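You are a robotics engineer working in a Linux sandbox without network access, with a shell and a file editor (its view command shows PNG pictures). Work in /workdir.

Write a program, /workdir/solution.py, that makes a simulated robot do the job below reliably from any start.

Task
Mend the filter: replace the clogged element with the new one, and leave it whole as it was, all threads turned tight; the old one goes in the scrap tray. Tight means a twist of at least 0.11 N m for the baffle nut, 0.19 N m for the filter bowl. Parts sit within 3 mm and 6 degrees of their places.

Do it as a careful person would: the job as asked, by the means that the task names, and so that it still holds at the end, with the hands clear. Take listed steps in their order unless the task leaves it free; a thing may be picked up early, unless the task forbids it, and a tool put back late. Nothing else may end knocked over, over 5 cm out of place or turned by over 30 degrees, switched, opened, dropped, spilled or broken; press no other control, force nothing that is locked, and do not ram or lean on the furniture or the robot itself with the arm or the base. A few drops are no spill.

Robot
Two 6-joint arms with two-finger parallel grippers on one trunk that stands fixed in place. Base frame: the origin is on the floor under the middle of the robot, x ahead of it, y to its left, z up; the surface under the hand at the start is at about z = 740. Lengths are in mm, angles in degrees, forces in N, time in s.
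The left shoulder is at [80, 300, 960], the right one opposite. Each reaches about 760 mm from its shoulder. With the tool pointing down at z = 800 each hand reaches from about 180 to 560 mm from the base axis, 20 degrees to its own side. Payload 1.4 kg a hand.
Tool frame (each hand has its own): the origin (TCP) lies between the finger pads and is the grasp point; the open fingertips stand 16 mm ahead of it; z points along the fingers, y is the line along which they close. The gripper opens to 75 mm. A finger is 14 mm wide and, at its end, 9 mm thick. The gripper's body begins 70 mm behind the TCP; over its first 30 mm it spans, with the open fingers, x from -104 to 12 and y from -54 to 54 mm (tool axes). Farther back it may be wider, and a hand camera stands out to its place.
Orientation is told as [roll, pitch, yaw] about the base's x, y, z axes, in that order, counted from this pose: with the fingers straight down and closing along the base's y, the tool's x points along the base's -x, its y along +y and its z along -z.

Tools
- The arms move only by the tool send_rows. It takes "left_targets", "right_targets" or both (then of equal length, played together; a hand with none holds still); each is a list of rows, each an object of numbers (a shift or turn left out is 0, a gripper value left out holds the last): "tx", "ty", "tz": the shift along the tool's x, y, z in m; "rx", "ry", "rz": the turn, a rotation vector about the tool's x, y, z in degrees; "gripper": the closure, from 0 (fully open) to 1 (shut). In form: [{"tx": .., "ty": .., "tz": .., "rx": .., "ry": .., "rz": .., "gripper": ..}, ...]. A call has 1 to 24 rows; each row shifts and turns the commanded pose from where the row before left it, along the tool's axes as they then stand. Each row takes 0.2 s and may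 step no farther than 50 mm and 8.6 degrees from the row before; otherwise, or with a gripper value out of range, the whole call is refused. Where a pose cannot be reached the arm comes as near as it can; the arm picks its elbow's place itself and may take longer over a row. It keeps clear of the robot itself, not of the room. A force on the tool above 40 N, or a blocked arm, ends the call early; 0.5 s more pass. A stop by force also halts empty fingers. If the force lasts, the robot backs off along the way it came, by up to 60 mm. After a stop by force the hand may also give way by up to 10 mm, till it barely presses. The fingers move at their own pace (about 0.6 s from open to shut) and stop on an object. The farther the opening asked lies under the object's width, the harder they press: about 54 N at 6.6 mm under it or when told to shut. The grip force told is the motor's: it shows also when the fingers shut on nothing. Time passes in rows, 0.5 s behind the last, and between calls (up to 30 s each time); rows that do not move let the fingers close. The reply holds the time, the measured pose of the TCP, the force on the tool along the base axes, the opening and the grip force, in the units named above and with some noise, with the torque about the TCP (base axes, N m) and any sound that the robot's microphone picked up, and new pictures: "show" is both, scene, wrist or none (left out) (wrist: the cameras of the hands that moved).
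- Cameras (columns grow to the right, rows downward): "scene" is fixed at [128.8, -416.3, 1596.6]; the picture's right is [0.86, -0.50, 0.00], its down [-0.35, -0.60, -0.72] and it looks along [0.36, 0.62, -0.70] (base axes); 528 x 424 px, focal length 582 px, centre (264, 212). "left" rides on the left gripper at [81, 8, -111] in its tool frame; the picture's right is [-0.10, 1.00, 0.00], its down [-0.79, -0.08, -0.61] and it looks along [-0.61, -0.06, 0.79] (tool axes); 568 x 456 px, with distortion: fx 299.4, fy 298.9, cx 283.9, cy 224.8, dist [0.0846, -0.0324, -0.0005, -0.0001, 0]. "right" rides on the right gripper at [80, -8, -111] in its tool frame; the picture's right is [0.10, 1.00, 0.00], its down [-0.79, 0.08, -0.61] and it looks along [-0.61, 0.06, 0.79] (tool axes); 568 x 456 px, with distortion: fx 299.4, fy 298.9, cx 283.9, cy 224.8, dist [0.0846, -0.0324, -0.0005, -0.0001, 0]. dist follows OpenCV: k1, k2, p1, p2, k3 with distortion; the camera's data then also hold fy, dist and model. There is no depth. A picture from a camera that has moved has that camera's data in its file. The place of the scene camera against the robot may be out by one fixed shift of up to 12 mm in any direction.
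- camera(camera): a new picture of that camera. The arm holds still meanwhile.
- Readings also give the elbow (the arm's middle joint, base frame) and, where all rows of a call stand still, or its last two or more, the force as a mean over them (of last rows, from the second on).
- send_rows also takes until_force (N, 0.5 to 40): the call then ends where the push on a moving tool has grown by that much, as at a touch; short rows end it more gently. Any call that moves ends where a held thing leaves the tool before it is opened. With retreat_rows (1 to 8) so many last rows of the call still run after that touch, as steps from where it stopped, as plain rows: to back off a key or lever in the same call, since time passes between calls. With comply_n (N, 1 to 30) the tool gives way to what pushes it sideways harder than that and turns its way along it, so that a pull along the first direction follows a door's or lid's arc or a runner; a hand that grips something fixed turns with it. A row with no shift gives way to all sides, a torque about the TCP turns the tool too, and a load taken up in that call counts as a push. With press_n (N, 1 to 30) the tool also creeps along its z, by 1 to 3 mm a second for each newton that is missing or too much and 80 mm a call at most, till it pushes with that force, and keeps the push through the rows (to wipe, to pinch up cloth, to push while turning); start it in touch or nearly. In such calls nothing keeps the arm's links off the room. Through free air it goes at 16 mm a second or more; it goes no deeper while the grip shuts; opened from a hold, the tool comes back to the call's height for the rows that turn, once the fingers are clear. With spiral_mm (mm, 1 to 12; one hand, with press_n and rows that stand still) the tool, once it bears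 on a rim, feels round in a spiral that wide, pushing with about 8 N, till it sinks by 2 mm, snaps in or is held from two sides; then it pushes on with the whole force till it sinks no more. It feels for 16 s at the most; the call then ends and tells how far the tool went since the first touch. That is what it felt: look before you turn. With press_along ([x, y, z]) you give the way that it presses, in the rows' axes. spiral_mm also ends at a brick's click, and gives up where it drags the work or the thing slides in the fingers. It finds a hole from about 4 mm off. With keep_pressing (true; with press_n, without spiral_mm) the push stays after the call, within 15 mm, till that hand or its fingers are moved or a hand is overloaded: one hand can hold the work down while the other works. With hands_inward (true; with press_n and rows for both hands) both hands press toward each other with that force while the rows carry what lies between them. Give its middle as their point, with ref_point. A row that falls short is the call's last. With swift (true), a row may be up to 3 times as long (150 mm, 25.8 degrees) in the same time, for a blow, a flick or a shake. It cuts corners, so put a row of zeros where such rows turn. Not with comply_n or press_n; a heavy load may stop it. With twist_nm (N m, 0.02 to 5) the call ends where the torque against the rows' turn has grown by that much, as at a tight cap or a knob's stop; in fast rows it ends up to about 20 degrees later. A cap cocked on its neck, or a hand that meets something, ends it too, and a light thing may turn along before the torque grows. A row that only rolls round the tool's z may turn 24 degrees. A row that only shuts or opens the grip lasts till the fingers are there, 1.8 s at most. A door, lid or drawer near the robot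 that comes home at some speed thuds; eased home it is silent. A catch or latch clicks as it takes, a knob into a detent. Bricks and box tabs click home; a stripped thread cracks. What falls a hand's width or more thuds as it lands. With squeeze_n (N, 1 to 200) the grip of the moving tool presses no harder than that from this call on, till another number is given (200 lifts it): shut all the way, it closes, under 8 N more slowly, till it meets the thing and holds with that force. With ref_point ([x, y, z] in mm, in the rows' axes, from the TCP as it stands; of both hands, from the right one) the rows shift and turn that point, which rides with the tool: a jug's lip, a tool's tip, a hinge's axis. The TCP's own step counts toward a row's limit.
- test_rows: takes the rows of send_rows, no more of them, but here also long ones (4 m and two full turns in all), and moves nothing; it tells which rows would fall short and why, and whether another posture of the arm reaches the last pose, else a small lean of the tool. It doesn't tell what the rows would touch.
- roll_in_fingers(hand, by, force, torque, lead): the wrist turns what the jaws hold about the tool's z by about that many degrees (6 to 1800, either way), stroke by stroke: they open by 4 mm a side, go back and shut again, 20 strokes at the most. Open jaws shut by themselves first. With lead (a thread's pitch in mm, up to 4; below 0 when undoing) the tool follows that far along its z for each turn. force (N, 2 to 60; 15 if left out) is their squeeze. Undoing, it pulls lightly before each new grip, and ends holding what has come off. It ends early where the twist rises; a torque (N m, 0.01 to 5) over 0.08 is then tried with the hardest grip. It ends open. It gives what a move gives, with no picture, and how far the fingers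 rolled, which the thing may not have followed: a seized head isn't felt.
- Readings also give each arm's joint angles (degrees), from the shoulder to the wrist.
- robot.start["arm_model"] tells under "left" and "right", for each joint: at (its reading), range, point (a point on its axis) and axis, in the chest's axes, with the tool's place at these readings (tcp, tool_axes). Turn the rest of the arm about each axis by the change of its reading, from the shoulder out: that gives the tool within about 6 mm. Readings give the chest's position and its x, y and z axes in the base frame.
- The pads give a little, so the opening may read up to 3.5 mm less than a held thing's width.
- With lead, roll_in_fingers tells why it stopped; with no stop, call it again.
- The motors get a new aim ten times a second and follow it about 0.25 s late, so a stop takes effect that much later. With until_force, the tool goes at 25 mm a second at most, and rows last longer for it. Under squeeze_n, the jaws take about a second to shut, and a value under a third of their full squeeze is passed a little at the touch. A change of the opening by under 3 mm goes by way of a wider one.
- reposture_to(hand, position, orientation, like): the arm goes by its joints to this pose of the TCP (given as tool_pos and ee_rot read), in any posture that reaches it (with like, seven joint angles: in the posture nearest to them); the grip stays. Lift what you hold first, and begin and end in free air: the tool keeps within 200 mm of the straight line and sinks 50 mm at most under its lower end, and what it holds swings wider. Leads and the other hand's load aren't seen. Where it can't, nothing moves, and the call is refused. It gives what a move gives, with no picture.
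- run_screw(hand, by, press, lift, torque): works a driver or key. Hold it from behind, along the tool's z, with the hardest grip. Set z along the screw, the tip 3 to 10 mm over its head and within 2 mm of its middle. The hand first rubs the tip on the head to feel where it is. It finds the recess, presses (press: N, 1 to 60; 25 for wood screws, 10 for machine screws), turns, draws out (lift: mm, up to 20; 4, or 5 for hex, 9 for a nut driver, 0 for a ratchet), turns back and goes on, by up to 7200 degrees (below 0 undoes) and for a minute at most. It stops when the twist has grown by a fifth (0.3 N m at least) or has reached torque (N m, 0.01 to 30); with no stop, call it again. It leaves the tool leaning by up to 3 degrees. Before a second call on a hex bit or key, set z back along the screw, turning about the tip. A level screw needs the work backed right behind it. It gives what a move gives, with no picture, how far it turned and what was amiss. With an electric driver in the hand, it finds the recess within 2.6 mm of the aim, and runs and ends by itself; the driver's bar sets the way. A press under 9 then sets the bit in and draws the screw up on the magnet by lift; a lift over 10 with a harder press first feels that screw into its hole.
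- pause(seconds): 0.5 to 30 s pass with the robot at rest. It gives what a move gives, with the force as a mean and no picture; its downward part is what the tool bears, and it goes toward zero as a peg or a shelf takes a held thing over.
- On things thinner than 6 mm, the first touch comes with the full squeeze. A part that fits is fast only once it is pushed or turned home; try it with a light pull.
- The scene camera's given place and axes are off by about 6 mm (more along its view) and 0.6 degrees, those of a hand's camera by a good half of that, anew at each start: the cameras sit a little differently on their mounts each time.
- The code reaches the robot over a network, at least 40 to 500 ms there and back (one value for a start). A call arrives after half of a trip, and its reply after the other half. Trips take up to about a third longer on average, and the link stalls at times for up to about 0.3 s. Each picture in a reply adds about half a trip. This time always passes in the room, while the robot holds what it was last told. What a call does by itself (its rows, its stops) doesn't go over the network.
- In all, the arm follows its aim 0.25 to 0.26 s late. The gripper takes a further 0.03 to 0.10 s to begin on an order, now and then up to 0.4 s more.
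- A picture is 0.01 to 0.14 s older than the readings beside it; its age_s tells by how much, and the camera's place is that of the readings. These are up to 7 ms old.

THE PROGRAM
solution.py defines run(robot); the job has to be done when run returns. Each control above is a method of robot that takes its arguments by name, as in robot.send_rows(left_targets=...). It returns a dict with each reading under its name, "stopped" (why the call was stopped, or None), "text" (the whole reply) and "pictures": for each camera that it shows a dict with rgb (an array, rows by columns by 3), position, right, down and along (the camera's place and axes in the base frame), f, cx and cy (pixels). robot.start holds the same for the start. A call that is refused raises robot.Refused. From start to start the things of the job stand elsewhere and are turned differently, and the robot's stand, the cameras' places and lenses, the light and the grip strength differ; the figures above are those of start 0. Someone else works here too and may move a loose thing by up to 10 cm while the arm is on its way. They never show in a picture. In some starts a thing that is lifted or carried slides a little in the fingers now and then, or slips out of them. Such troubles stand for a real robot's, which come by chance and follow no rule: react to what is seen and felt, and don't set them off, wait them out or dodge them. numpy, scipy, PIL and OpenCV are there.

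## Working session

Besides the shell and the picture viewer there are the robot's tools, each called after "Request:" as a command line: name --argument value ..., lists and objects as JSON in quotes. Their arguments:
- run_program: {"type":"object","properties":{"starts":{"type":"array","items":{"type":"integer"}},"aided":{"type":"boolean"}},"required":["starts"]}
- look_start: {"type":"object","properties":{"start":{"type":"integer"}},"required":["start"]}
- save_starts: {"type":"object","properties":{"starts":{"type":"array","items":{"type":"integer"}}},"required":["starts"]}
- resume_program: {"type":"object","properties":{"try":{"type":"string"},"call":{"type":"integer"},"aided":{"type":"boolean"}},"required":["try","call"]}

Start 0 reads:
time: 0.0
left_tool_pos: [397.0, 299.3, 884.3]
left_ee_rot: [-0.4, -0.3, -0.6]
left_force: [-0.5, -1.0, -0.1]
left_ft_torque: [-0.03, 0.01, -0.02]
left_width: 75.1
left_grasp_force: 0.0
left_joint angles: [0.0, 26.5, 0.0, 93.8, 59.5, 89.6, -0.6]
left_elbow: [197.6, 299.8, 1198.0]
right_tool_pos: [396.5, -296.0, 883.8]
right_ee_rot: [0.6, -0.3, 1.2]
right_force: [-0.1, -0.1, 0.2]
right_ft_torque: [0.0, 0.0, -0.01]
right_width: 75.0
right_grasp_force: 0.1
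right_joint angles: [0.5, 26.4, 0.0, 93.9, 59.4, 89.4, -0.7]
right_elbow: [197.9, -298.9, 1195.9]
chest position: [0.1, -0.1, 960.0]
chest axes: [[1.0, 0.0, 0.0], [0.0, 1.0, 0.0], [0.0, 0.0, 1.0]]
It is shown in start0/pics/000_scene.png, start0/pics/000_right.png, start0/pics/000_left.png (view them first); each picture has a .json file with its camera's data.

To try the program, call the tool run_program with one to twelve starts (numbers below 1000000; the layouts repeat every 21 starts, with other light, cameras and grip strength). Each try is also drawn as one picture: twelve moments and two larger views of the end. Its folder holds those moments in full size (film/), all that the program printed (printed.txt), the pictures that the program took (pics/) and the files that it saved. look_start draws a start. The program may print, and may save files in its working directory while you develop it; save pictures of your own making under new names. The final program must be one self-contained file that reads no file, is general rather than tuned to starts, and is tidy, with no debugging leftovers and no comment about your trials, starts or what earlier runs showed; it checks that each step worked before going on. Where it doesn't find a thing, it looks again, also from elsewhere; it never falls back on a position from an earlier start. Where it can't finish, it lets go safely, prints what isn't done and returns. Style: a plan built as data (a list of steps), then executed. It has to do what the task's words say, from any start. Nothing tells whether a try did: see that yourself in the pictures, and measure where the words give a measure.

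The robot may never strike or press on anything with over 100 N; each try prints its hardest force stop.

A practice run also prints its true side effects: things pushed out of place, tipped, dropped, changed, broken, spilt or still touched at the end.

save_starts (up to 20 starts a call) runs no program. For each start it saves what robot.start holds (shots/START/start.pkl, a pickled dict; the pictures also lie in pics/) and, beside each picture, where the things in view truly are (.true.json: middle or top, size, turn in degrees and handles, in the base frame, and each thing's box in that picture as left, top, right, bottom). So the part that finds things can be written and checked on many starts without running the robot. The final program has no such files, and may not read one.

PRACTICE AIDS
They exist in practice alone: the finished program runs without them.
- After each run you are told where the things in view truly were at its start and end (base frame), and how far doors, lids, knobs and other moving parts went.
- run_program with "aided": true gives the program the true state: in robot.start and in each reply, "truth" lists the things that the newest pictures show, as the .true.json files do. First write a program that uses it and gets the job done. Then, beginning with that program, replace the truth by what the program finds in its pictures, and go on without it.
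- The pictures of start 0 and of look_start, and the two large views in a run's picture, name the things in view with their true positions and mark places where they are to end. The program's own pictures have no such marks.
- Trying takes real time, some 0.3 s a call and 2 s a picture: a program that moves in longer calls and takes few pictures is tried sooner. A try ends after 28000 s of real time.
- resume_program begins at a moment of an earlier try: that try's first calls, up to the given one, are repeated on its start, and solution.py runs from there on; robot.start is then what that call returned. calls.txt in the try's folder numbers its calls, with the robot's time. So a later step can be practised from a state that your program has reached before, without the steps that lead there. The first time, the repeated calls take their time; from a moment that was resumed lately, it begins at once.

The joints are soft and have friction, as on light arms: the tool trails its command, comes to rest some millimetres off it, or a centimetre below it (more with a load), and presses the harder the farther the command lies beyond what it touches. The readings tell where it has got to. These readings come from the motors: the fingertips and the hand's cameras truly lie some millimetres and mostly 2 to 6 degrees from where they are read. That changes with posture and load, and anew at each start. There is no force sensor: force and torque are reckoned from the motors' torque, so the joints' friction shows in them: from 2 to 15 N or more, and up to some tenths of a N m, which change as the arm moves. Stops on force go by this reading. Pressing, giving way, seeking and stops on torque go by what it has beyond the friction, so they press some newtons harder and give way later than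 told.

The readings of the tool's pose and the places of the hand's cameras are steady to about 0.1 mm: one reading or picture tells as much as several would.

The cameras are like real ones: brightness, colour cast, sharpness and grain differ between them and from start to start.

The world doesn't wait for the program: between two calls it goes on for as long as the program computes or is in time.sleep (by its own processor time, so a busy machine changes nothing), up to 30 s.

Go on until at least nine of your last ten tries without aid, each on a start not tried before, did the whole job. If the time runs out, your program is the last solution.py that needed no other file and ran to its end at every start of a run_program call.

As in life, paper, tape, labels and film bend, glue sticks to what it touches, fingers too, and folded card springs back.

```bash
cd /workdir; ls -laR . | head -50; cat start0/pics/*.json; nproc; free -g; python3 -c "import cv2, scipy, numpy; print(cv2.__version__, scipy.__version__, numpy.__version__)"; python3 --version; pip list 2>/dev/null
```

```text
.:
total 16
drwxr-xr-x  4 agent agent 4096 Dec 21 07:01 .
drwxr-xr-x 22 root  root  4096 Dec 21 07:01 ..
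drwxr-xr-x  2 agent agent 4096 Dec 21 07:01 pics
drwxr-xr-x  3 agent agent 4096 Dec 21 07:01 start0

./pics:
total 8
drwxr-xr-x 2 agent agent 4096 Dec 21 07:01 .
drwxr-xr-x 4 agent agent 4096 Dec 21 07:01 ..

./start0:
total 12
drwxr-xr-x 3 agent agent 4096 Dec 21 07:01 .
drwxr-xr-x 4 agent agent 4096 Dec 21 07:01 ..
drwxr-xr-x 2 agent agent 4096 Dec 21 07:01 pics

./start0/pics:
total 868
drwxr-xr-x 2 agent agent   4096 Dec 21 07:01 .
drwxr-xr-x 3 agent agent   4096 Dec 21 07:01 ..
-rw-r--r-- 1 agent agent    276 Jan  1  1970 000_left.json
-rw-r--r-- 1 agent agent 276331 Jan  1  1970 000_left.png
-rw-r--r-- 1 agent agent    276 Jan  1  1970 000_right.json
-rw-r--r-- 1 agent agent 289289 Jan  1  1970 000_right.png
-rw-r--r-- 1 agent agent    197 Jan  1  1970 000_scene.json
-rw-r--r-- 1 agent agent 297255 Jan  1  1970 000_scene.png
{"position": [315.4, 307.7, 995.4], "right": [0.108, 0.9942, -0.0058], "down": [0.7829, -0.0816, 0.6168], "along": [0.6127, -0.0711, -0.7871], "f": 299.4, "cx": 283.9, "cy": 224.8, "fy": 298.9, "dist": [0.0846, -0.0324, -0.0005, -0.0001, 0], "model": "radial", "age_s": 0.031}{"position": [316.1, -306.4, 995.0], "right": [-0.1194, 0.9928, 0.0102], "down": [0.7825, 0.0878, 0.6164], "along": [0.6111, 0.0816, -0.7874], "f": 299.4, "cx": 283.9, "cy": 224.8, "fy": 298.9, "dist": [0.0846, -0.0324, -0.0005, -0.0001, 0], "model": "radial", "age_s": 0.041}{"position": [128.8, -416.3, 1596.6], "right": [0.8636, -0.5041, 0.0], "down": [-0.3523, -0.6036, -0.7152], "along": [0.3605, 0.6177, -0.6989], "f": 582.5, "cx": 264.0, "cy": 212.0, "age_s": 0.051}2
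               total        used        free      shared  buff/cache   available
Mem:               3           0           3           0           0           3
Swap:              0           0           0
4.12.0 1.16.1 2.3.5
Python 3.13.15
```

View /workdir/start0/pics/000_scene.png

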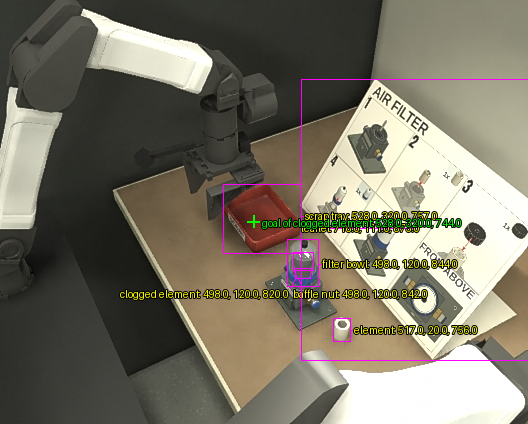

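View /workdir/start0/pics/000_right.png

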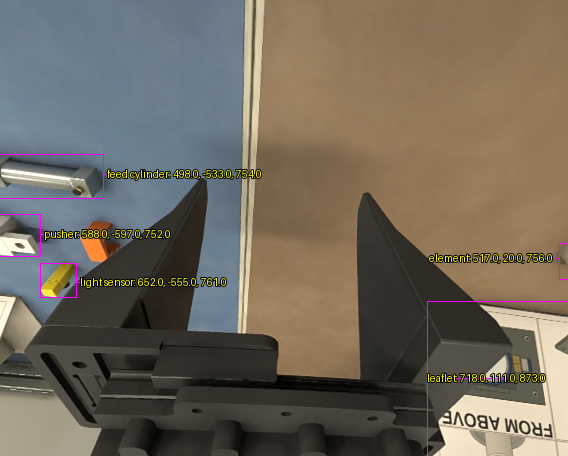

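View /workdir/start0/pics/000_left.png

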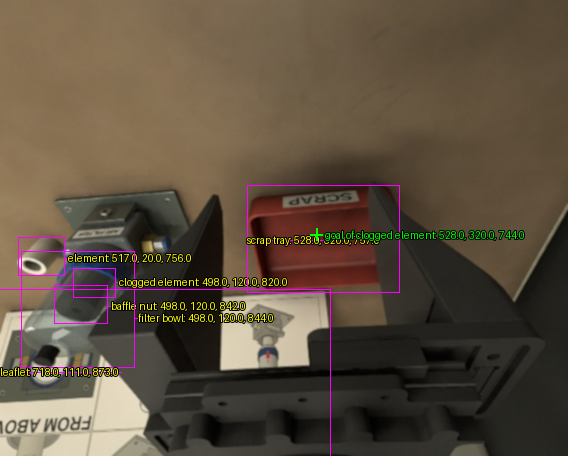

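Request:
save_starts --starts '[0,1,2,3,4,5,6,7,8,9,10,11,12,13,14,15,16,17,18,19]'

```text
shots/0: start.pkl, pics/000_scene.true.json, pics/000_right.true.json, pics/000_left.true.json
shots/1: start.pkl, pics/000_scene.true.json, pics/000_right.true.json, pics/000_left.true.json
shots/2: start.pkl, pics/000_scene.true.json, pics/000_right.true.json, pics/000_left.true.json
shots/3: start.pkl, pics/000_scene.true.json, pics/000_right.true.json, pics/000_left.true.json
shots/4: start.pkl, pics/000_scene.true.json, pics/000_right.true.json, pics/000_left.true.json
shots/5: start.pkl, pics/000_scene.true.json, pics/000_right.true.json, pics/000_left.true.json
shots/6: start.pkl, pics/000_scene.true.json, pics/000_right.true.json, pics/000_left.true.json
shots/7: start.pkl, pics/000_scene.true.json, pics/000_right.true.json, pics/000_left.true.json
shots/8: start.pkl, pics/000_scene.true.json, pics/000_right.true.json, pics/000_left.true.json
shots/9: start.pkl, pics/000_scene.true.json, pics/000_right.true.json, pics/000_left.true.json
shots/10: start.pkl, pics/000_scene.true.json, pics/000_right.true.json, pics/000_left.true.json
shots/11: start.pkl, pics/000_scene.true.json, pics/000_right.true.json, pics/000_left.true.json
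shots/12: start.pkl, pics/000_scene.true.json, pics/000_right.true.json, pics/000_left.true.json
shots/13: start.pkl, pics/000_scene.true.json, pics/000_right.true.json, pics/000_left.true.json
shots/14: start.pkl, pics/000_scene.true.json, pics/000_right.true.json, pics/000_left.true.json
shots/15: start.pkl, pics/000_scene.true.json, pics/000_right.true.json, pics/000_left.true.json
shots/16: start.pkl, pics/000_scene.true.json, pics/000_right.true.json, pics/000_left.true.json
shots/17: start.pkl, pics/000_scene.true.json, pics/000_right.true.json, pics/000_left.true.json
shots/18: start.pkl, pics/000_scene.true.json, pics/000_right.true.json, pics/000_left.true.json
shots/19: start.pkl, pics/000_scene.true.json, pics/000_right.true.json, pics/000_left.true.json
```

```bash
cd /workdir; ls shots/0 shots/0/pics; cat shots/0/pics/*.true.json; python3 -c "
import pickle
d=pickle.load(open('shots/0/start.pkl','rb'))
for k,v in d.items():
    if k=='pictures':
        for c,p in v.items(): print(c,{a:(b if a!='rgb' else b.shape) for a,b in p.items()})
    else: print(k,v)
"
```

```text
shots/0:
pics
start.pkl

shots/0/pics:
000_left.json
000_left.png
000_left.true.json
000_right.json
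000_right.png
000_right.true.json
000_scene.json
000_scene.png
000_scene.true.json
{"time_s": 0.0, "things": [{"name": "element", "centre": [517.0, 20.0, 756.0], "size": [25.0, 25.0, 32.0], "yaw": -23.0, "tilt": 0, "foot_top_z": [740.0, 772.0], "box": [18, 237, 64, 275]}, {"name": "baffle nut", "centre": [498.0, 120.0, 842.0], "size": [32.0, 32.0, 13.0], "yaw": -90.0, "tilt": 0, "foot_top_z": [836.0, 849.0], "box": [54, 285, 107, 323]}, {"name": "filter bowl", "centre": [498.0, 120.0, 844.0], "size": [53.0, 53.0, 92.0], "yaw": -90.0, "tilt": 0, "foot_top_z": [798.0, 890.0], "box": [21, 251, 134, 367]}, {"name": "clogged element", "centre": [498.0, 120.0, 820.0], "size": [25.0, 25.0, 32.0], "yaw": -90.0, "tilt": 0, "foot_top_z": [804.0, 836.0], "box": [73, 268, 115, 297]}, {"name": "scrap tray", "top": [528.0, 320.0, 744.0], "size": [134.0, 104.0], "yaw": -90.0}, {"name": "scrap tray", "centre": [528.0, 320.0, 757.0], "size": [140.0, 110.0, 35.0], "yaw": -90.0, "tilt": 0, "foot_top_z": [740.0, 775.0], "box": [247, 185, 399, 292]}, {"name": "feed cylinder", "centre": [498.0, -533.0, 754.0], "size": [115.0, 22.0, 29.0], "yaw": -90.0, "tilt": 0, "foot_top_z": [740.0, 769.0]}, {"name": "leaflet", "centre": [718.0, 111.0, 873.0], "size": [420.0, 193.0, 265.0], "yaw": -91.0, "tilt": 0, "foot_top_z": [740.0, 1005.0], "box": [-13, 289, 330, 461]}, {"name": "light sensor", "centre": [652.0, -555.0, 761.0], "size": [14.0, 22.0, 42.0], "yaw": -90.0, "tilt": 0, "foot_top_z": [740.0, 782.0]}, {"name": "pusher", "centre": [588.0, -597.0, 752.0], "size": [71.0, 41.0, 24.0], "yaw": -90.0, "tilt": 0, "foot_top_z": [740.0, 764.0]}]}{"time_s": 0.0, "things": [{"name": "element", "centre": [517.0, 20.0, 756.0], "size": [25.0, 25.0, 32.0], "yaw": -23.0, "tilt": 0, "foot_top_z": [740.0, 772.0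], "box": [559, 243, 580, 279]}, {"name": "baffle nut", "centre": [498.0, 120.0, 842.0], "size": [32.0, 32.0, 13.0], "yaw": -90.0, "tilt": 0, "foot_top_z": [836.0, 849.0]}, {"name": "filter bowl", "centre": [498.0, 120.0, 844.0], "size": [53.0, 53.0, 92.0], "yaw": -90.0, "tilt": 0, "foot_top_z": [798.0, 890.0]}, {"name": "clogged element", "centre": [498.0, 120.0, 820.0], "size": [25.0, 25.0, 32.0], "yaw": -90.0, "tilt": 0, "foot_top_z": [804.0, 836.0]}, {"name": "scrap tray", "top": [528.0, 320.0, 744.0], "size": [134.0, 104.0], "yaw": -90.0}, {"name": "scrap tray", "centre": [528.0, 320.0, 757.0], "size": [140.0, 110.0, 35.0], "yaw": -90.0, "tilt": 0, "foot_top_z": [740.0, 775.0]}, {"name": "feed cylinder", "centre": [498.0, -533.0, 754.0], "size": [115.0, 22.0, 29.0], "yaw": -90.0, "tilt": 0, "foot_top_z": [740.0, 769.0], "box": [-12, 154, 103, 198]}, {"name": "leaflet", "centre": [718.0, 111.0, 873.0], "size": [420.0, 193.0, 265.0], "yaw": -91.0, "tilt": 0, "foot_top_z": [740.0, 1005.0], "box": [427, 301, 581, 461]}, {"name": "light sensor", "centre": [652.0, -555.0, 761.0], "size": [14.0, 22.0, 42.0], "yaw": -90.0, "tilt": 0, "foot_top_z": [740.0, 782.0], "box": [40, 263, 76, 297]}, {"name": "pusher", "centre": [588.0, -597.0, 752.0], "size": [71.0, 41.0, 24.0], "yaw": -90.0, "tilt": 0, "foot_top_z": [740.0, 764.0], "box": [-12, 214, 40, 256]}]}{"time_s": 0.0, "things": [{"name": "element", "centre": [517.0, 20.0, 756.0], "size": [25.0, 25.0, 32.0], "yaw": -23.0, "tilt": 0, "foot_top_z": [740.0, 772.0], "box": [333, 318, 350, 341]}, {"name": "baffle nut", "centre": [498.0, 120.0, 842.0], "size": [32.0, 32.0, 13.0], "yaw": -90.0, "tilt": 0, "foot_top_z": [836.0, 849.0], "box": [293, 252, 313, 270]}, {"name": "filter bowl", "centre": [498.0, 120.0, 844.0], "size": [53.0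, 53.0, 92.0], "yaw": -90.0, "tilt": 0, "foot_top_z": [798.0, 890.0], "box": [287, 239, 318, 286]}, {"name": "clogged element", "centre": [498.0, 120.0, 820.0], "size": [25.0, 25.0, 32.0], "yaw": -90.0, "tilt": 0, "foot_top_z": [804.0, 836.0], "box": [295, 268, 310, 278]}, {"name": "scrap tray", "top": [528.0, 320.0, 744.0], "size": [134.0, 104.0], "yaw": -90.0}, {"name": "scrap tray", "centre": [528.0, 320.0, 757.0], "size": [140.0, 110.0, 35.0], "yaw": -90.0, "tilt": 0, "foot_top_z": [740.0, 775.0], "box": [223, 184, 301, 253]}, {"name": "feed cylinder", "centre": [498.0, -533.0, 754.0], "size": [115.0, 22.0, 29.0], "yaw": -90.0, "tilt": 0, "foot_top_z": [740.0, 769.0]}, {"name": "leaflet", "centre": [718.0, 111.0, 873.0], "size": [420.0, 193.0, 265.0], "yaw": -91.0, "tilt": 0, "foot_top_z": [740.0, 1005.0], "box": [301, 79, 528, 360]}, {"name": "light sensor", "centre": [652.0, -555.0, 761.0], "size": [14.0, 22.0, 42.0], "yaw": -90.0, "tilt": 0, "foot_top_z": [740.0, 782.0]}, {"name": "pusher", "centre": [588.0, -597.0, 752.0], "size": [71.0, 41.0, 24.0], "yaw": -90.0, "tilt": 0, "foot_top_z": [740.0, 764.0]}]}stopped None
text time: 0.0
left_tool_pos: [397.0, 299.3, 884.3]
left_ee_rot: [-0.4, -0.3, -0.6]
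left_force: [-0.5, -1.0, -0.1]
left_ft_torque: [-0.03, 0.01, -0.02]
left_width: 75.1
left_grasp_force: 0.0
left_joint angles: [0.0, 26.5, 0.0, 93.8, 59.5, 89.6, -0.6]
left_elbow: [197.6, 299.8, 1198.0]
right_tool_pos: [396.5, -296.0, 883.8]
right_ee_rot: [0.6, -0.3, 1.2]
right_force: [-0.1, -0.1, 0.2]
right_ft_torque: [0.0, 0.0, -0.01]
right_width: 75.0
right_grasp_force: 0.1
right_joint angles: [0.5, 26.4, 0.0, 93.9, 59.4, 89.4, -0.7]
right_elbow: [197.9, -298.9, 1195.9]
chest position: [0.1, -0.1, 960.0]
chest axes: [[1.0, 0.0, 0.0], [0.0, 1.0, 0.0], [0.0, 0.0, 1.0]]
time 0.0
left_tool_pos [397.0, 299.3, 884.3]
left_ee_rot [-0.4, -0.3, -0.6]
left_force [-0.5, -1.0, -0.1]
left_ft_torque [-0.03, 0.01, -0.02]
left_width 75.1
left_grasp_force 0.0
left_joint angles [0.0, 26.5, 0.0, 93.8, 59.5, 89.6, -0.6]
left_elbow [197.6, 299.8, 1198.0]
right_tool_pos [396.5, -296.0, 883.8]
right_ee_rot [0.6, -0.3, 1.2]
right_force [-0.1, -0.1, 0.2]
right_ft_torque [0.0, 0.0, -0.01]
right_width 75.0
right_grasp_force 0.1
right_joint angles [0.5, 26.4, 0.0, 93.9, 59.4, 89.4, -0.7]
right_elbow [197.9, -298.9, 1195.9]
chest position [0.1, -0.1, 960.0]
chest axes [[1.0, 0.0, 0.0], [0.0, 1.0, 0.0], [0.0, 0.0, 1.0]]
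scene {'position': array([ 128.8, -416.3, 1596.6]), 'right': array([ 0.8636, -0.5041,  0.    ]), 'down': array([-0.3523, -0.6036, -0.7152]), 'along': array([ 0.3605,  0.6177, -0.6989]), 'f': 582.5, 'cx': 264.0, 'cy': 212.0, 'age_s': 0.051, 'rgb': (424, 528, 3)}
right {'position': array([ 316.1, -306.4,  995. ]), 'right': array([-0.1194,  0.9928,  0.0102]), 'down': array([0.7825, 0.0878, 0.6164]), 'along': array([ 0.6111,  0.0816, -0.7874]), 'f': 299.4, 'cx': 283.9, 'cy': 224.8, 'fy': 298.9, 'dist': array([ 0.0846, -0.0324, -0.0005, -0.0001,  0.    ]), 'model': 'radial', 'age_s': 0.041, 'rgb': (456, 568, 3)}
left {'position': array([315.4, 307.7, 995.4]), 'right': array([ 0.108 ,  0.9942, -0.0058]), 'down': array([ 0.7829, -0.0816,  0.6168]), 'along': array([ 0.6127, -0.0711, -0.7871]), 'f': 299.4, 'cx': 283.9, 'cy': 224.8, 'fy': 298.9, 'dist': array([ 0.0846, -0.0324, -0.0005, -0.0001,  0.    ]), 'model': 'radial', 'age_s': 0.031, 'rgb': (456, 568, 3)}
arm_model {'left': {'at': [0.03, 26.45, 0.0, 93.76, 59.47, 89.63, -0.61], 'range': [[-148.0, 173.0], [-88.0, 118.0], [0.0, 0.0], [2.0, 175.0], [-88.0, 88.0], [2.0, 178.0], [-118.0, 118.0]], 'point': [[60.0, 300.0, -40.9], [80.0, 300.0, 0.0], [80.0, 300.0, 0.0], [197.6, 299.9, 236.4], [439.5, 299.8, 164.9], [479.4, 299.8, 91.2], [440.1, 299.5, 55.6]], 'axis': [[0.0, 0.0, -1.0], [0.0006, 1.0, 0.0], [0.0, 0.0, 0.0], [0.0006, 1.0, 0.0], [0.0006, 1.0, 0.0], [1.0, -0.0006, 0.0057], [-0.0056, 0.0065, 1.0]], 'slides': [False, False, False, False, False, False, False], 'tcp': [396.9, 299.2, -75.6], 'tool_axes': [[-0.9999, 0.0113, -0.0057], [0.0113, 0.9999, -0.0064], [0.0056, -0.0065, -1.0]]}, 'right': {'at': [0.49, 26.45, 0.0, 93.9, 59.38, 89.4, -0.74], 'range': [[-148.0, 173.0], [-88.0, 118.0], [0.0, 0.0], [2.0, 175.0], [-88.0, 88.0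], [2.0, 178.0], [-118.0, 118.0]], 'point': [[60.0, -300.0, -40.9], [80.0, -299.8, 0.0], [80.0, -299.8, 0.0], [197.6, -298.8, 236.4], [439.3, -296.7, 164.3], [479.2, -296.4, 90.5], [439.8, -296.4, 55.0]], 'axis': [[0.0, 0.0, 1.0], [-0.0086, 1.0, 0.0], [0.0, 0.0, 0.0], [-0.0086, 1.0, 0.0], [-0.0086, 1.0, 0.0], [-1.0, -0.0086, -0.0048], [0.0047, 0.0104, -0.9999]], 'slides': [False, False, False, False, False, False, False], 'tcp': [396.5, -296.0, -76.2], 'tool_axes': [[-0.9998, -0.0215, -0.0049], [-0.0216, 0.9997, 0.0103], [0.0047, 0.0104, -0.9999]]}}
```

Request:
save_starts --starts '[20,21,22,23,24,25,26,27,28,29,30,31,32,33,34,35,36,37,38,39]'

```text
shots/20: start.pkl, pics/000_scene.true.json, pics/000_right.true.json, pics/000_left.true.json
shots/21: start.pkl, pics/000_scene.true.json, pics/000_right.true.json, pics/000_left.true.json
shots/22: start.pkl, pics/000_scene.true.json, pics/000_right.true.json, pics/000_left.true.json
shots/23: start.pkl, pics/000_scene.true.json, pics/000_right.true.json, pics/000_left.true.json
shots/24: start.pkl, pics/000_scene.true.json, pics/000_right.true.json, pics/000_left.true.json
shots/25: start.pkl, pics/000_scene.true.json, pics/000_right.true.json, pics/000_left.true.json
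shots/26: start.pkl, pics/000_scene.true.json, pics/000_right.true.json, pics/000_left.true.json
shots/27: start.pkl, pics/000_scene.true.json, pics/000_right.true.json, pics/000_left.true.json
shots/28: start.pkl, pics/000_scene.true.json, pics/000_right.true.json, pics/000_left.true.json
shots/29: start.pkl, pics/000_scene.true.json, pics/000_right.true.json, pics/000_left.true.json
shots/30: start.pkl, pics/000_scene.true.json, pics/000_right.true.json, pics/000_left.true.json
shots/31: start.pkl, pics/000_scene.true.json, pics/000_right.true.json, pics/000_left.true.json
shots/32: start.pkl, pics/000_scene.true.json, pics/000_right.true.json, pics/000_left.true.json
shots/33: start.pkl, pics/000_scene.true.json, pics/000_right.true.json, pics/000_left.true.json
shots/34: start.pkl, pics/000_scene.true.json, pics/000_right.true.json, pics/000_left.true.json
shots/35: start.pkl, pics/000_scene.true.json, pics/000_right.true.json, pics/000_left.true.json
shots/36: start.pkl, pics/000_scene.true.json, pics/000_right.true.json, pics/000_left.true.json
shots/37: start.pkl, pics/000_scene.true.json, pics/000_right.true.json, pics/000_left.true.json
shots/38: start.pkl, pics/000_scene.true.json, pics/000_right.true.json, pics/000_left.true.json
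shots/39: start.pkl, pics/000_scene.true.json, pics/000_right.true.json, pics/000_left.true.json
```

```bash
cd /workdir; mkdir -p dev; cat > dev/summ.py <<'E'
import pickle,json,numpy as np
from PIL import Image
for s in range(40):
    d=pickle.load(open(f'shots/{s}/start.pkl','rb'))
    t=json.load(open(f'shots/{s}/pics/000_scene.true.json'))['things']
    o=f"{s:2d} "
    for th in t:
        if th['name'] in('element','filter bowl','scrap tray','leaflet','baffle nut') and 'centre' in th:
            o+=f"{th['name'][:7]} {[int(x) for x in th['centre']]} {[int(x) for x in th['size']] if th['name']!='leaflet' else ''} {int(th['yaw'])} | "
    print(o)
    print('     ',d['left_tool_pos'],d['right_tool_pos'],d['chest position'],d['pictures']['scene']['position'],d['pictures']['scene']['along'],d['pictures']['scene']['f'],[th['name'] for th in t if th['name'] not in('element','filter bowl','scrap tray','leaflet','baffle nut','clogged element')])
for k in range(2):
  W=Image.new('RGB',(528*4,424*3))
  for i in range(12):
    W.paste(Image.open(f'shots/{k*12+i}/pics/000_scene.png'),(528*(i%4),424*(i//4)))
  W.save(f'dev/m{k}.png')
im=Image.open('shots/0/pics/000_scene.png').crop((200,60,528,400)).resize((328*4,340*4),Image.LANCZOS);im.save('dev/z.png')
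E
python3 dev/summ.py
```

```text
 0 element [517, 20, 756] [25, 25, 32] -23 | baffle  [498, 120, 842] [32, 32, 13] -90 | filter  [498, 120, 844] [53, 53, 92] -90 | scrap t [528, 320, 757] [140, 110, 35] -90 | leaflet [718, 111, 873]  -91 | 
      [397.0, 299.3, 884.3] [396.5, -296.0, 883.8] [0.1, -0.1, 960.0] [ 128.8 -416.3 1596.6] [ 0.3605  0.6177 -0.6989] 582.5 ['feed cylinder', 'light sensor', 'pusher']
 1 element [461, 63, 756] [25, 25, 32] -168 | baffle  [437, -55, 842] [32, 32, 13] -135 | filter  [437, -55, 844] [53, 53, 92] -135 | leaflet [625, -158, 873]  -133 | scrap t [600, 65, 757] [140, 110, 35] -135 | 
      [398.1, 300.9, 884.0] [397.1, -301.2, 884.1] [-0.2, -0.1, 960.2] [-134.7 -132.3 1497.2] [ 0.7414  0.1727 -0.6484] 577.1 []
 2 element [556, -30, 756] [25, 25, 32] -156 | baffle  [498, 120, 842] [32, 32, 13] -90 | filter  [498, 120, 844] [53, 53, 92] -90 | scrap t [528, 320, 757] [140, 110, 35] -90 | 
      [397.6, 301.4, 884.2] [397.2, -302.1, 883.9] [-0.0, 0.2, 959.8] [ 142.3 -404.5 1589.1] [ 0.3957  0.5858 -0.7073] 582.5 ['feed cylinder', 'pusher']
 3 element [283, -1, 756] [25, 25, 32] -79 | baffle  [437, -55, 842] [32, 32, 13] -135 | filter  [437, -55, 844] [53, 53, 92] -135 | leaflet [600, -344, 873]  -143 | scrap t [600, 65, 757] [140, 110, 35] -135 | 
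      [397.2, 303.9, 883.7] [397.8, -304.1, 884.4] [0.0, -0.0, 960.1] [ 243.7   83.9 1791.9] [ 0.1593 -0.0672 -0.9849] 467.6 []
 4 element [571, 8, 756] [25, 25, 32] 30 | baffle  [498, 120, 842] [32, 32, 13] -90 | filter  [498, 120, 844] [53, 53, 92] -90 | scrap t [528, 320, 757] [140, 110, 35] -90 | 
      [397.6, 300.7, 883.6] [397.0, -301.0, 884.0] [-0.1, -0.1, 960.0] [ 211.1 -374.  1648.7] [ 0.3222  0.5551 -0.7669] 582.5 ['feed cylinder', 'light sensor', 'pusher']
 5 element [533, -249, 756] [25, 25, 32] -97 | baffle  [498, 20, 842] [32, 32, 13] -90 | filter  [498, 20, 844] [53, 53, 92] -90 | scrap t [528, 220, 757] [140, 110, 35] -90 | 
      [397.7, 299.5, 884.0] [397.6, -303.0, 883.7] [0.1, -0.0, 960.0] [ 201.2 -422.8 1582.5] [ 0.3264  0.4811 -0.8136] 507.9 ['feed cylinder', 'light sensor', 'light sensor']
 6 element [401, -158, 756] [25, 25, 32] 10 | baffle  [437, -55, 842] [32, 32, 13] -135 | filter  [437, -55, 844] [53, 53, 92] -135 | leaflet [566, -350, 873]  -134 | scrap t [600, 65, 757] [140, 110, 35] -135 | 
      [396.6, 299.1, 883.7] [397.6, -299.2, 883.7] [-0.2, -0.0, 960.1] [-889.3 -139.4 1867. ] [ 0.8256  0.0552 -0.5615] 582.5 ['light sensor']
 7 element [448, -176, 756] [25, 25, 32] -10 | baffle  [498, 70, 842] [32, 32, 13] -90 | filter  [498, 70, 844] [53, 53, 92] -90 | scrap t [528, 270, 757] [140, 110, 35] -90 | 
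      [397.0, 299.9, 884.1] [397.7, -299.8, 883.4] [0.0, -0.1, 960.0] [-178.5 -605.6 1707.3] [ 0.5134  0.5546 -0.6548] 582.5 ['feed cylinder', 'light sensor', 'pusher']
 8 element [356, 65, 756] [25, 25, 32] 172 | baffle  [437, -55, 842] [32, 32, 13] -135 | filter  [437, -55, 844] [53, 53, 92] -135 | scrap t [600, 65, 757] [140, 110, 35] -135 | leaflet [728, -203, 873]  -123 | 
      [397.8, 302.2, 884.4] [397.1, -300.5, 884.3] [0.2, -0.1, 960.1] [-148.4 -224.5 1498.9] [ 0.6876  0.3333 -0.6451] 572.4 []
 9 element [369, -175, 756] [25, 25, 32] -159 | baffle  [437, -55, 842] [32, 32, 13] -135 | filter  [437, -55, 844] [53, 53, 92] -135 | scrap t [600, 65, 757] [140, 110, 35] -135 | leaflet [714, -178, 873]  -129 | 
      [397.4, 300.1, 884.0] [397.6, -304.9, 884.1] [-0.1, 0.0, 960.1] [-474.6 -146.5 1631.1] [ 0.794   0.1218 -0.5956] 582.5 []
10 element [509, -205, 756] [25, 25, 32] 103 | baffle  [437, -55, 842] [32, 32, 13] -135 | filter  [437, -55, 844] [53, 53, 92] -135 | leaflet [646, -319, 873]  -129 | scrap t [600, 65, 757] [140, 110, 35] -135 | 
      [397.8, 305.0, 884.6] [397.2, -304.3, 883.8] [0.0, 0.2, 959.9] [-129.4 -583.9 1158.1] [ 0.7181  0.6305 -0.2947] 566.1 []
11 element [319, -92, 756] [25, 25, 32] -153 | baffle  [437, -55, 842] [32, 32, 13] -135 | filter  [437, -55, 844] [53, 53, 92] -135 | scrap t [600, 65, 757] [140, 110, 35] -135 | leaflet [639, -252, 873]  -155 | 
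      [397.5, 300.2, 884.1] [306.1, -303.4, 882.7] [0.0, 0.2, 959.9] [ 130.5   97.6 1694.1] [ 0.3621 -0.1462 -0.9206] 538.2 []
12 element [337, -112, 756] [25, 25, 32] -57 | baffle  [437, -55, 842] [32, 32, 13] -135 | filter  [437, -55, 844] [53, 53, 92] -135 | leaflet [574, -286, 873]  -120 | scrap t [600, 65, 757] [140, 110, 35] -135 | 
      [397.1, 303.3, 884.1] [397.3, -299.5, 883.8] [0.2, 0.1, 959.9] [-473.6 -346.4 2219.9] [ 0.5783  0.1426 -0.8032] 582.5 ['light sensor']
13 element [451, -237, 756] [25, 25, 32] 166 | baffle  [498, 20, 842] [32, 32, 13] -90 | filter  [498, 20, 844] [53, 53, 92] -90 | scrap t [528, 220, 757] [140, 110, 35] -90 | 
      [397.3, 299.2, 884.2] [396.5, -302.8, 883.8] [0.0, 0.2, 959.9] [  94.2 -659.  1832.9] [ 0.3114  0.546  -0.7778] 582.5 ['light sensor']
14 baffle  [498, 20, 842] [32, 32, 13] -90 | filter  [498, 20, 844] [53, 53, 92] -90 | scrap t [528, 220, 757] [140, 110, 35] -90 | leaflet [767, 35, 873]  -94 | 
      [397.2, 297.1, 884.0] [397.6, -300.5, 884.0] [-0.1, -0.1, 960.0] [ 125.2 -359.5 1590.5] [ 0.4237  0.5313 -0.7336] 582.5 ['light sensor']
15 element [321, -110, 756] [25, 25, 32] -51 | baffle  [437, -55, 842] [32, 32, 13] -135 | filter  [437, -55, 844] [53, 53, 92] -135 | leaflet [676, -250, 873]  -145 | scrap t [600, 65, 757] [140, 110, 35] -135 | 
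      [397.4, 301.9, 883.6] [397.7, -300.1, 884.3] [0.1, -0.2, 960.0] [-334.8 -146.  1789.6] [ 0.6519  0.1488 -0.7435] 582.5 []
16 element [509, -100, 756] [25, 25, 32] 113 | baffle  [437, -55, 842] [32, 32, 13] -135 | filter  [437, -55, 844] [53, 53, 92] -135 | leaflet [669, -290, 873]  -138 | scrap t [600, 65, 757] [140, 110, 35] -135 | 
      [397.0, 303.0, 884.4] [396.4, -304.5, 884.0] [-0.1, 0.1, 959.9] [-234.2  -33.5 1357.6] [ 0.8819  0.0394 -0.4698] 554.8 []
17 element [401, 47, 756] [25, 25, 32] -3 | baffle  [498, 70, 842] [32, 32, 13] -90 | filter  [498, 70, 844] [53, 53, 92] -90 | scrap t [528, 270, 757] [140, 110, 35] -90 | leaflet [777, 83, 873]  -87 | 
      [398.1, 304.0, 885.0] [398.2, -299.8, 884.2] [0.1, 0.0, 959.9] [ 139.2 -427.  1598.5] [ 0.3691  0.6008 -0.709 ] 582.5 ['feed cylinder', 'light sensor', 'light sensor', 'pusher']
18 element [470, -116, 756] [25, 25, 32] 8 | baffle  [437, -55, 842] [32, 32, 13] -135 | filter  [437, -55, 844] [53, 53, 92] -135 | leaflet [563, -318, 873]  -134 | scrap t [600, 65, 757] [140, 110, 35] -135 | 
      [397.0, 303.9, 884.2] [397.2, -299.5, 883.8] [0.0, -0.1, 960.1] [-843.5 -277.  1879.2] [ 0.801   0.1533 -0.5786] 582.5 ['light sensor']
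19 element [402, 29, 756] [25, 25, 32] 141 | baffle  [437, -55, 842] [32, 32, 13] -135 | filter  [437, -55, 844] [53, 53, 92] -135 | leaflet [640, -325, 873]  -141 | scrap t [600, 65, 757] [140, 110, 35] -135 | 
      [397.5, 301.2, 884.1] [396.7, -301.1, 884.3] [0.1, -0.2, 960.1] [-268.6  -70.4 1382.1] [ 0.8668  0.0803 -0.4921] 582.5 []
20 element [494, -188, 756] [25, 25, 32] 7 | baffle  [498, 20, 842] [32, 32, 13] -90 | filter  [498, 20, 844] [53, 53, 92] -90 | scrap t [528, 220, 757] [140, 110, 35] -90 | leaflet [796, -105, 873]  -75 | 
      [396.0, 301.5, 885.6] [396.6, -300.6, 883.5] [-0.0, -0.1, 959.9] [ 505.7 -689.  1448.6] [-0.0155  0.7722 -0.6352] 503.6 ['feed cylinder', 'light sensor']
21 element [517, 20, 756] [25, 25, 32] -23 | baffle  [498, 120, 842] [32, 32, 13] -90 | filter  [498, 120, 844] [53, 53, 92] -90 | scrap t [528, 320, 757] [140, 110, 35] -90 | leaflet [718, 111, 873]  -91 | 
      [397.0, 299.3, 884.2] [396.5, -302.3, 883.6] [0.1, -0.0, 960.0] [  33.    19.1 1479.9] [ 0.5462  0.1321 -0.8272] 241.4 ['feed cylinder', 'light sensor', 'pusher']
22 element [461, 63, 756] [25, 25, 32] -168 | baffle  [437, -55, 842] [32, 32, 13] -135 | filter  [437, -55, 844] [53, 53, 92] -135 | leaflet [625, -158, 873]  -133 | scrap t [600, 65, 757] [140, 110, 35] -135 | 
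      [397.7, 297.8, 884.1] [397.0, -301.3, 884.2] [0.0, 0.0, 960.1] [-190.3 -105.2 1443.3] [ 0.8164  0.0753 -0.5726] 582.5 []
23 element [556, -30, 756] [25, 25, 32] -156 | baffle  [498, 120, 842] [32, 32, 13] -90 | filter  [498, 120, 844] [53, 53, 92] -90 | scrap t [528, 320, 757] [140, 110, 35] -90 | 
      [397.5, 297.7, 884.1] [397.4, -300.4, 884.0] [0.2, -0.2, 960.0] [ 127.6 -345.7 1617.9] [ 0.4112  0.5284 -0.7428] 582.5 ['feed cylinder', 'light sensor', 'pusher']
24 element [283, -1, 756] [25, 25, 32] -79 | baffle  [437, -55, 842] [32, 32, 13] -135 | filter  [437, -55, 844] [53, 53, 92] -135 | leaflet [600, -344, 873]  -143 | scrap t [600, 65, 757] [140, 110, 35] -135 | 
      [396.8, 299.6, 883.5] [397.8, -304.3, 884.2] [0.0, 0.0, 959.9] [  74.3   55.  1743.2] [ 0.3457 -0.0551 -0.9367] 540.0 []
25 element [571, 8, 756] [25, 25, 32] 30 | baffle  [498, 120, 842] [32, 32, 13] -90 | filter  [498, 120, 844] [53, 53, 92] -90 | scrap t [528, 320, 757] [140, 110, 35] -90 | 
      [397.7, 300.6, 883.8] [397.1, -300.8, 884.2] [0.1, -0.1, 960.1] [ 280.8 -532.1 1549.9] [ 0.2322  0.7128 -0.6618] 582.5 ['feed cylinder', 'light sensor', 'pusher']
26 element [533, -249, 756] [25, 25, 32] -97 | baffle  [498, 20, 842] [32, 32, 13] -90 | filter  [498, 20, 844] [53, 53, 92] -90 | scrap t [528, 220, 757] [140, 110, 35] -90 | 
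      [397.7, 300.2, 883.8] [397.4, -300.9, 883.8] [0.1, -0.1, 960.0] [ 118.5  355.4 1579.5] [ 0.4472 -0.4999 -0.7417] 582.5 ['feed cylinder', 'light sensor']
27 element [401, -158, 756] [25, 25, 32] 10 | baffle  [437, -55, 842] [32, 32, 13] -135 | filter  [437, -55, 844] [53, 53, 92] -135 | leaflet [566, -350, 873]  -134 | scrap t [600, 65, 757] [140, 110, 35] -135 | 
      [396.6, 300.0, 883.9] [397.7, -299.2, 883.7] [0.2, -0.1, 960.1] [-195.  -268.2 1489.6] [ 0.7416  0.2295 -0.6303] 556.8 []
28 element [448, -176, 756] [25, 25, 32] -10 | baffle  [498, 70, 842] [32, 32, 13] -90 | filter  [498, 70, 844] [53, 53, 92] -90 | scrap t [528, 270, 757] [140, 110, 35] -90 | 
      [397.0, 299.5, 884.0] [397.8, -304.5, 884.1] [-0.2, 0.0, 960.0] [ -46.6 -315.1 1507.3] [ 0.5703  0.4713 -0.6728] 582.5 ['feed cylinder', 'light sensor', 'pusher']
29 element [356, 65, 756] [25, 25, 32] 172 | baffle  [437, -55, 842] [32, 32, 13] -135 | filter  [437, -55, 844] [53, 53, 92] -135 | scrap t [600, 65, 757] [140, 110, 35] -135 | leaflet [728, -203, 873]  -123 | 
      [398.1, 304.9, 884.4] [396.7, -303.9, 884.3] [0.1, -0.1, 959.9] [-205.6 -126.8 1472. ] [ 0.7817  0.1058 -0.6147] 582.5 []
30 element [369, -175, 756] [25, 25, 32] -159 | baffle  [437, -55, 842] [32, 32, 13] -135 | filter  [437, -55, 844] [53, 53, 92] -135 | scrap t [600, 65, 757] [140, 110, 35] -135 | leaflet [714, -178, 873]  -129 | 
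      [397.5, 301.7, 884.0] [397.6, -300.4, 883.9] [0.2, -0.0, 960.1] [  -3.5 -160.6 1595.1] [ 0.5403  0.2057 -0.8159] 582.5 []
31 element [509, -205, 756] [25, 25, 32] 103 | baffle  [437, -55, 842] [32, 32, 13] -135 | filter  [437, -55, 844] [53, 53, 92] -135 | leaflet [646, -319, 873]  -129 | scrap t [600, 65, 757] [140, 110, 35] -135 | 
      [397.9, 298.5, 884.4] [397.2, -299.9, 883.4] [-0.0, 0.0, 960.0] [-507.7 -601.7 1328.2] [ 0.829   0.4609 -0.3166] 582.5 []
32 element [319, -92, 756] [25, 25, 32] -153 | baffle  [437, -55, 842] [32, 32, 13] -135 | filter  [437, -55, 844] [53, 53, 92] -135 | scrap t [600, 65, 757] [140, 110, 35] -135 | leaflet [639, -252, 873]  -155 | 
      [397.5, 300.0, 884.0] [306.3, -303.4, 882.8] [0.1, -0.1, 960.0] [-584.2  -40.6 1511.8] [ 0.874   0.0239 -0.4853] 582.5 []
33 element [337, -112, 756] [25, 25, 32] -57 | baffle  [437, -55, 842] [32, 32, 13] -135 | filter  [437, -55, 844] [53, 53, 92] -135 | leaflet [574, -286, 873]  -120 | scrap t [600, 65, 757] [140, 110, 35] -135 | 
      [397.2, 297.6, 884.1] [397.6, -299.7, 883.9] [-0.0, -0.1, 960.0] [-438.8 -438.9 2213.8] [ 0.5615  0.2272 -0.7957] 582.5 ['light sensor']
34 element [451, -237, 756] [25, 25, 32] 166 | baffle  [498, 20, 842] [32, 32, 13] -90 | filter  [498, 20, 844] [53, 53, 92] -90 | scrap t [528, 220, 757] [140, 110, 35] -90 | 
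      [397.9, 301.1, 884.4] [396.9, -299.6, 883.8] [0.1, 0.1, 960.0] [ 1.0610e+02 -1.8000e+00  2.0592e+03] [ 0.2978  0.002  -0.9546] 582.5 ['feed cylinder', 'light sensor']
35 baffle  [498, 20, 842] [32, 32, 13] -90 | filter  [498, 20, 844] [53, 53, 92] -90 | scrap t [528, 220, 757] [140, 110, 35] -90 | 
      [397.0, 297.9, 884.0] [397.7, -299.7, 884.2] [-0.0, -0.1, 960.0] [ 186.9 -425.5 1578.1] [ 0.2956  0.5117 -0.8067] 504.1 ['light sensor']
36 element [321, -110, 756] [25, 25, 32] -51 | baffle  [437, -55, 842] [32, 32, 13] -135 | filter  [437, -55, 844] [53, 53, 92] -135 | leaflet [676, -250, 873]  -145 | scrap t [600, 65, 757] [140, 110, 35] -135 | 
      [396.6, 304.2, 883.8] [397.5, -304.3, 884.4] [-0.0, -0.2, 960.0] [-890.9 -184.7 1723.4] [ 0.8518  0.133  -0.5068] 582.5 ['light sensor']
37 element [509, -100, 756] [25, 25, 32] 113 | baffle  [437, -55, 842] [32, 32, 13] -135 | filter  [437, -55, 844] [53, 53, 92] -135 | leaflet [669, -290, 873]  -138 | scrap t [600, 65, 757] [140, 110, 35] -135 | 
      [397.1, 299.3, 883.8] [396.4, -304.4, 884.0] [-0.0, -0.1, 960.1] [ -29.5 -173.6 1567.8] [ 0.6249  0.2203 -0.749 ] 582.5 []
38 element [401, 47, 756] [25, 25, 32] -3 | baffle  [498, 70, 842] [32, 32, 13] -90 | filter  [498, 70, 844] [53, 53, 92] -90 | scrap t [528, 270, 757] [140, 110, 35] -90 | leaflet [777, 83, 873]  -87 | 
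      [398.1, 298.4, 884.3] [398.3, -300.7, 884.3] [0.0, -0.0, 960.0] [ 211.6 -510.1 1563.1] [ 0.236   0.6042 -0.7611] 496.6 ['feed cylinder', 'light sensor']
39 element [470, -116, 756] [25, 25, 32] 8 | baffle  [437, -55, 842] [32, 32, 13] -135 | filter  [437, -55, 844] [53, 53, 92] -135 | leaflet [563, -318, 873]  -134 | scrap t [600, 65, 757] [140, 110, 35] -135 | 
      [397.1, 299.2, 884.3] [397.1, -304.4, 884.0] [0.0, -0.1, 960.0] [ 220.4   68.6 1759.8] [ 0.2206 -0.1227 -0.9676] 582.5 []
```

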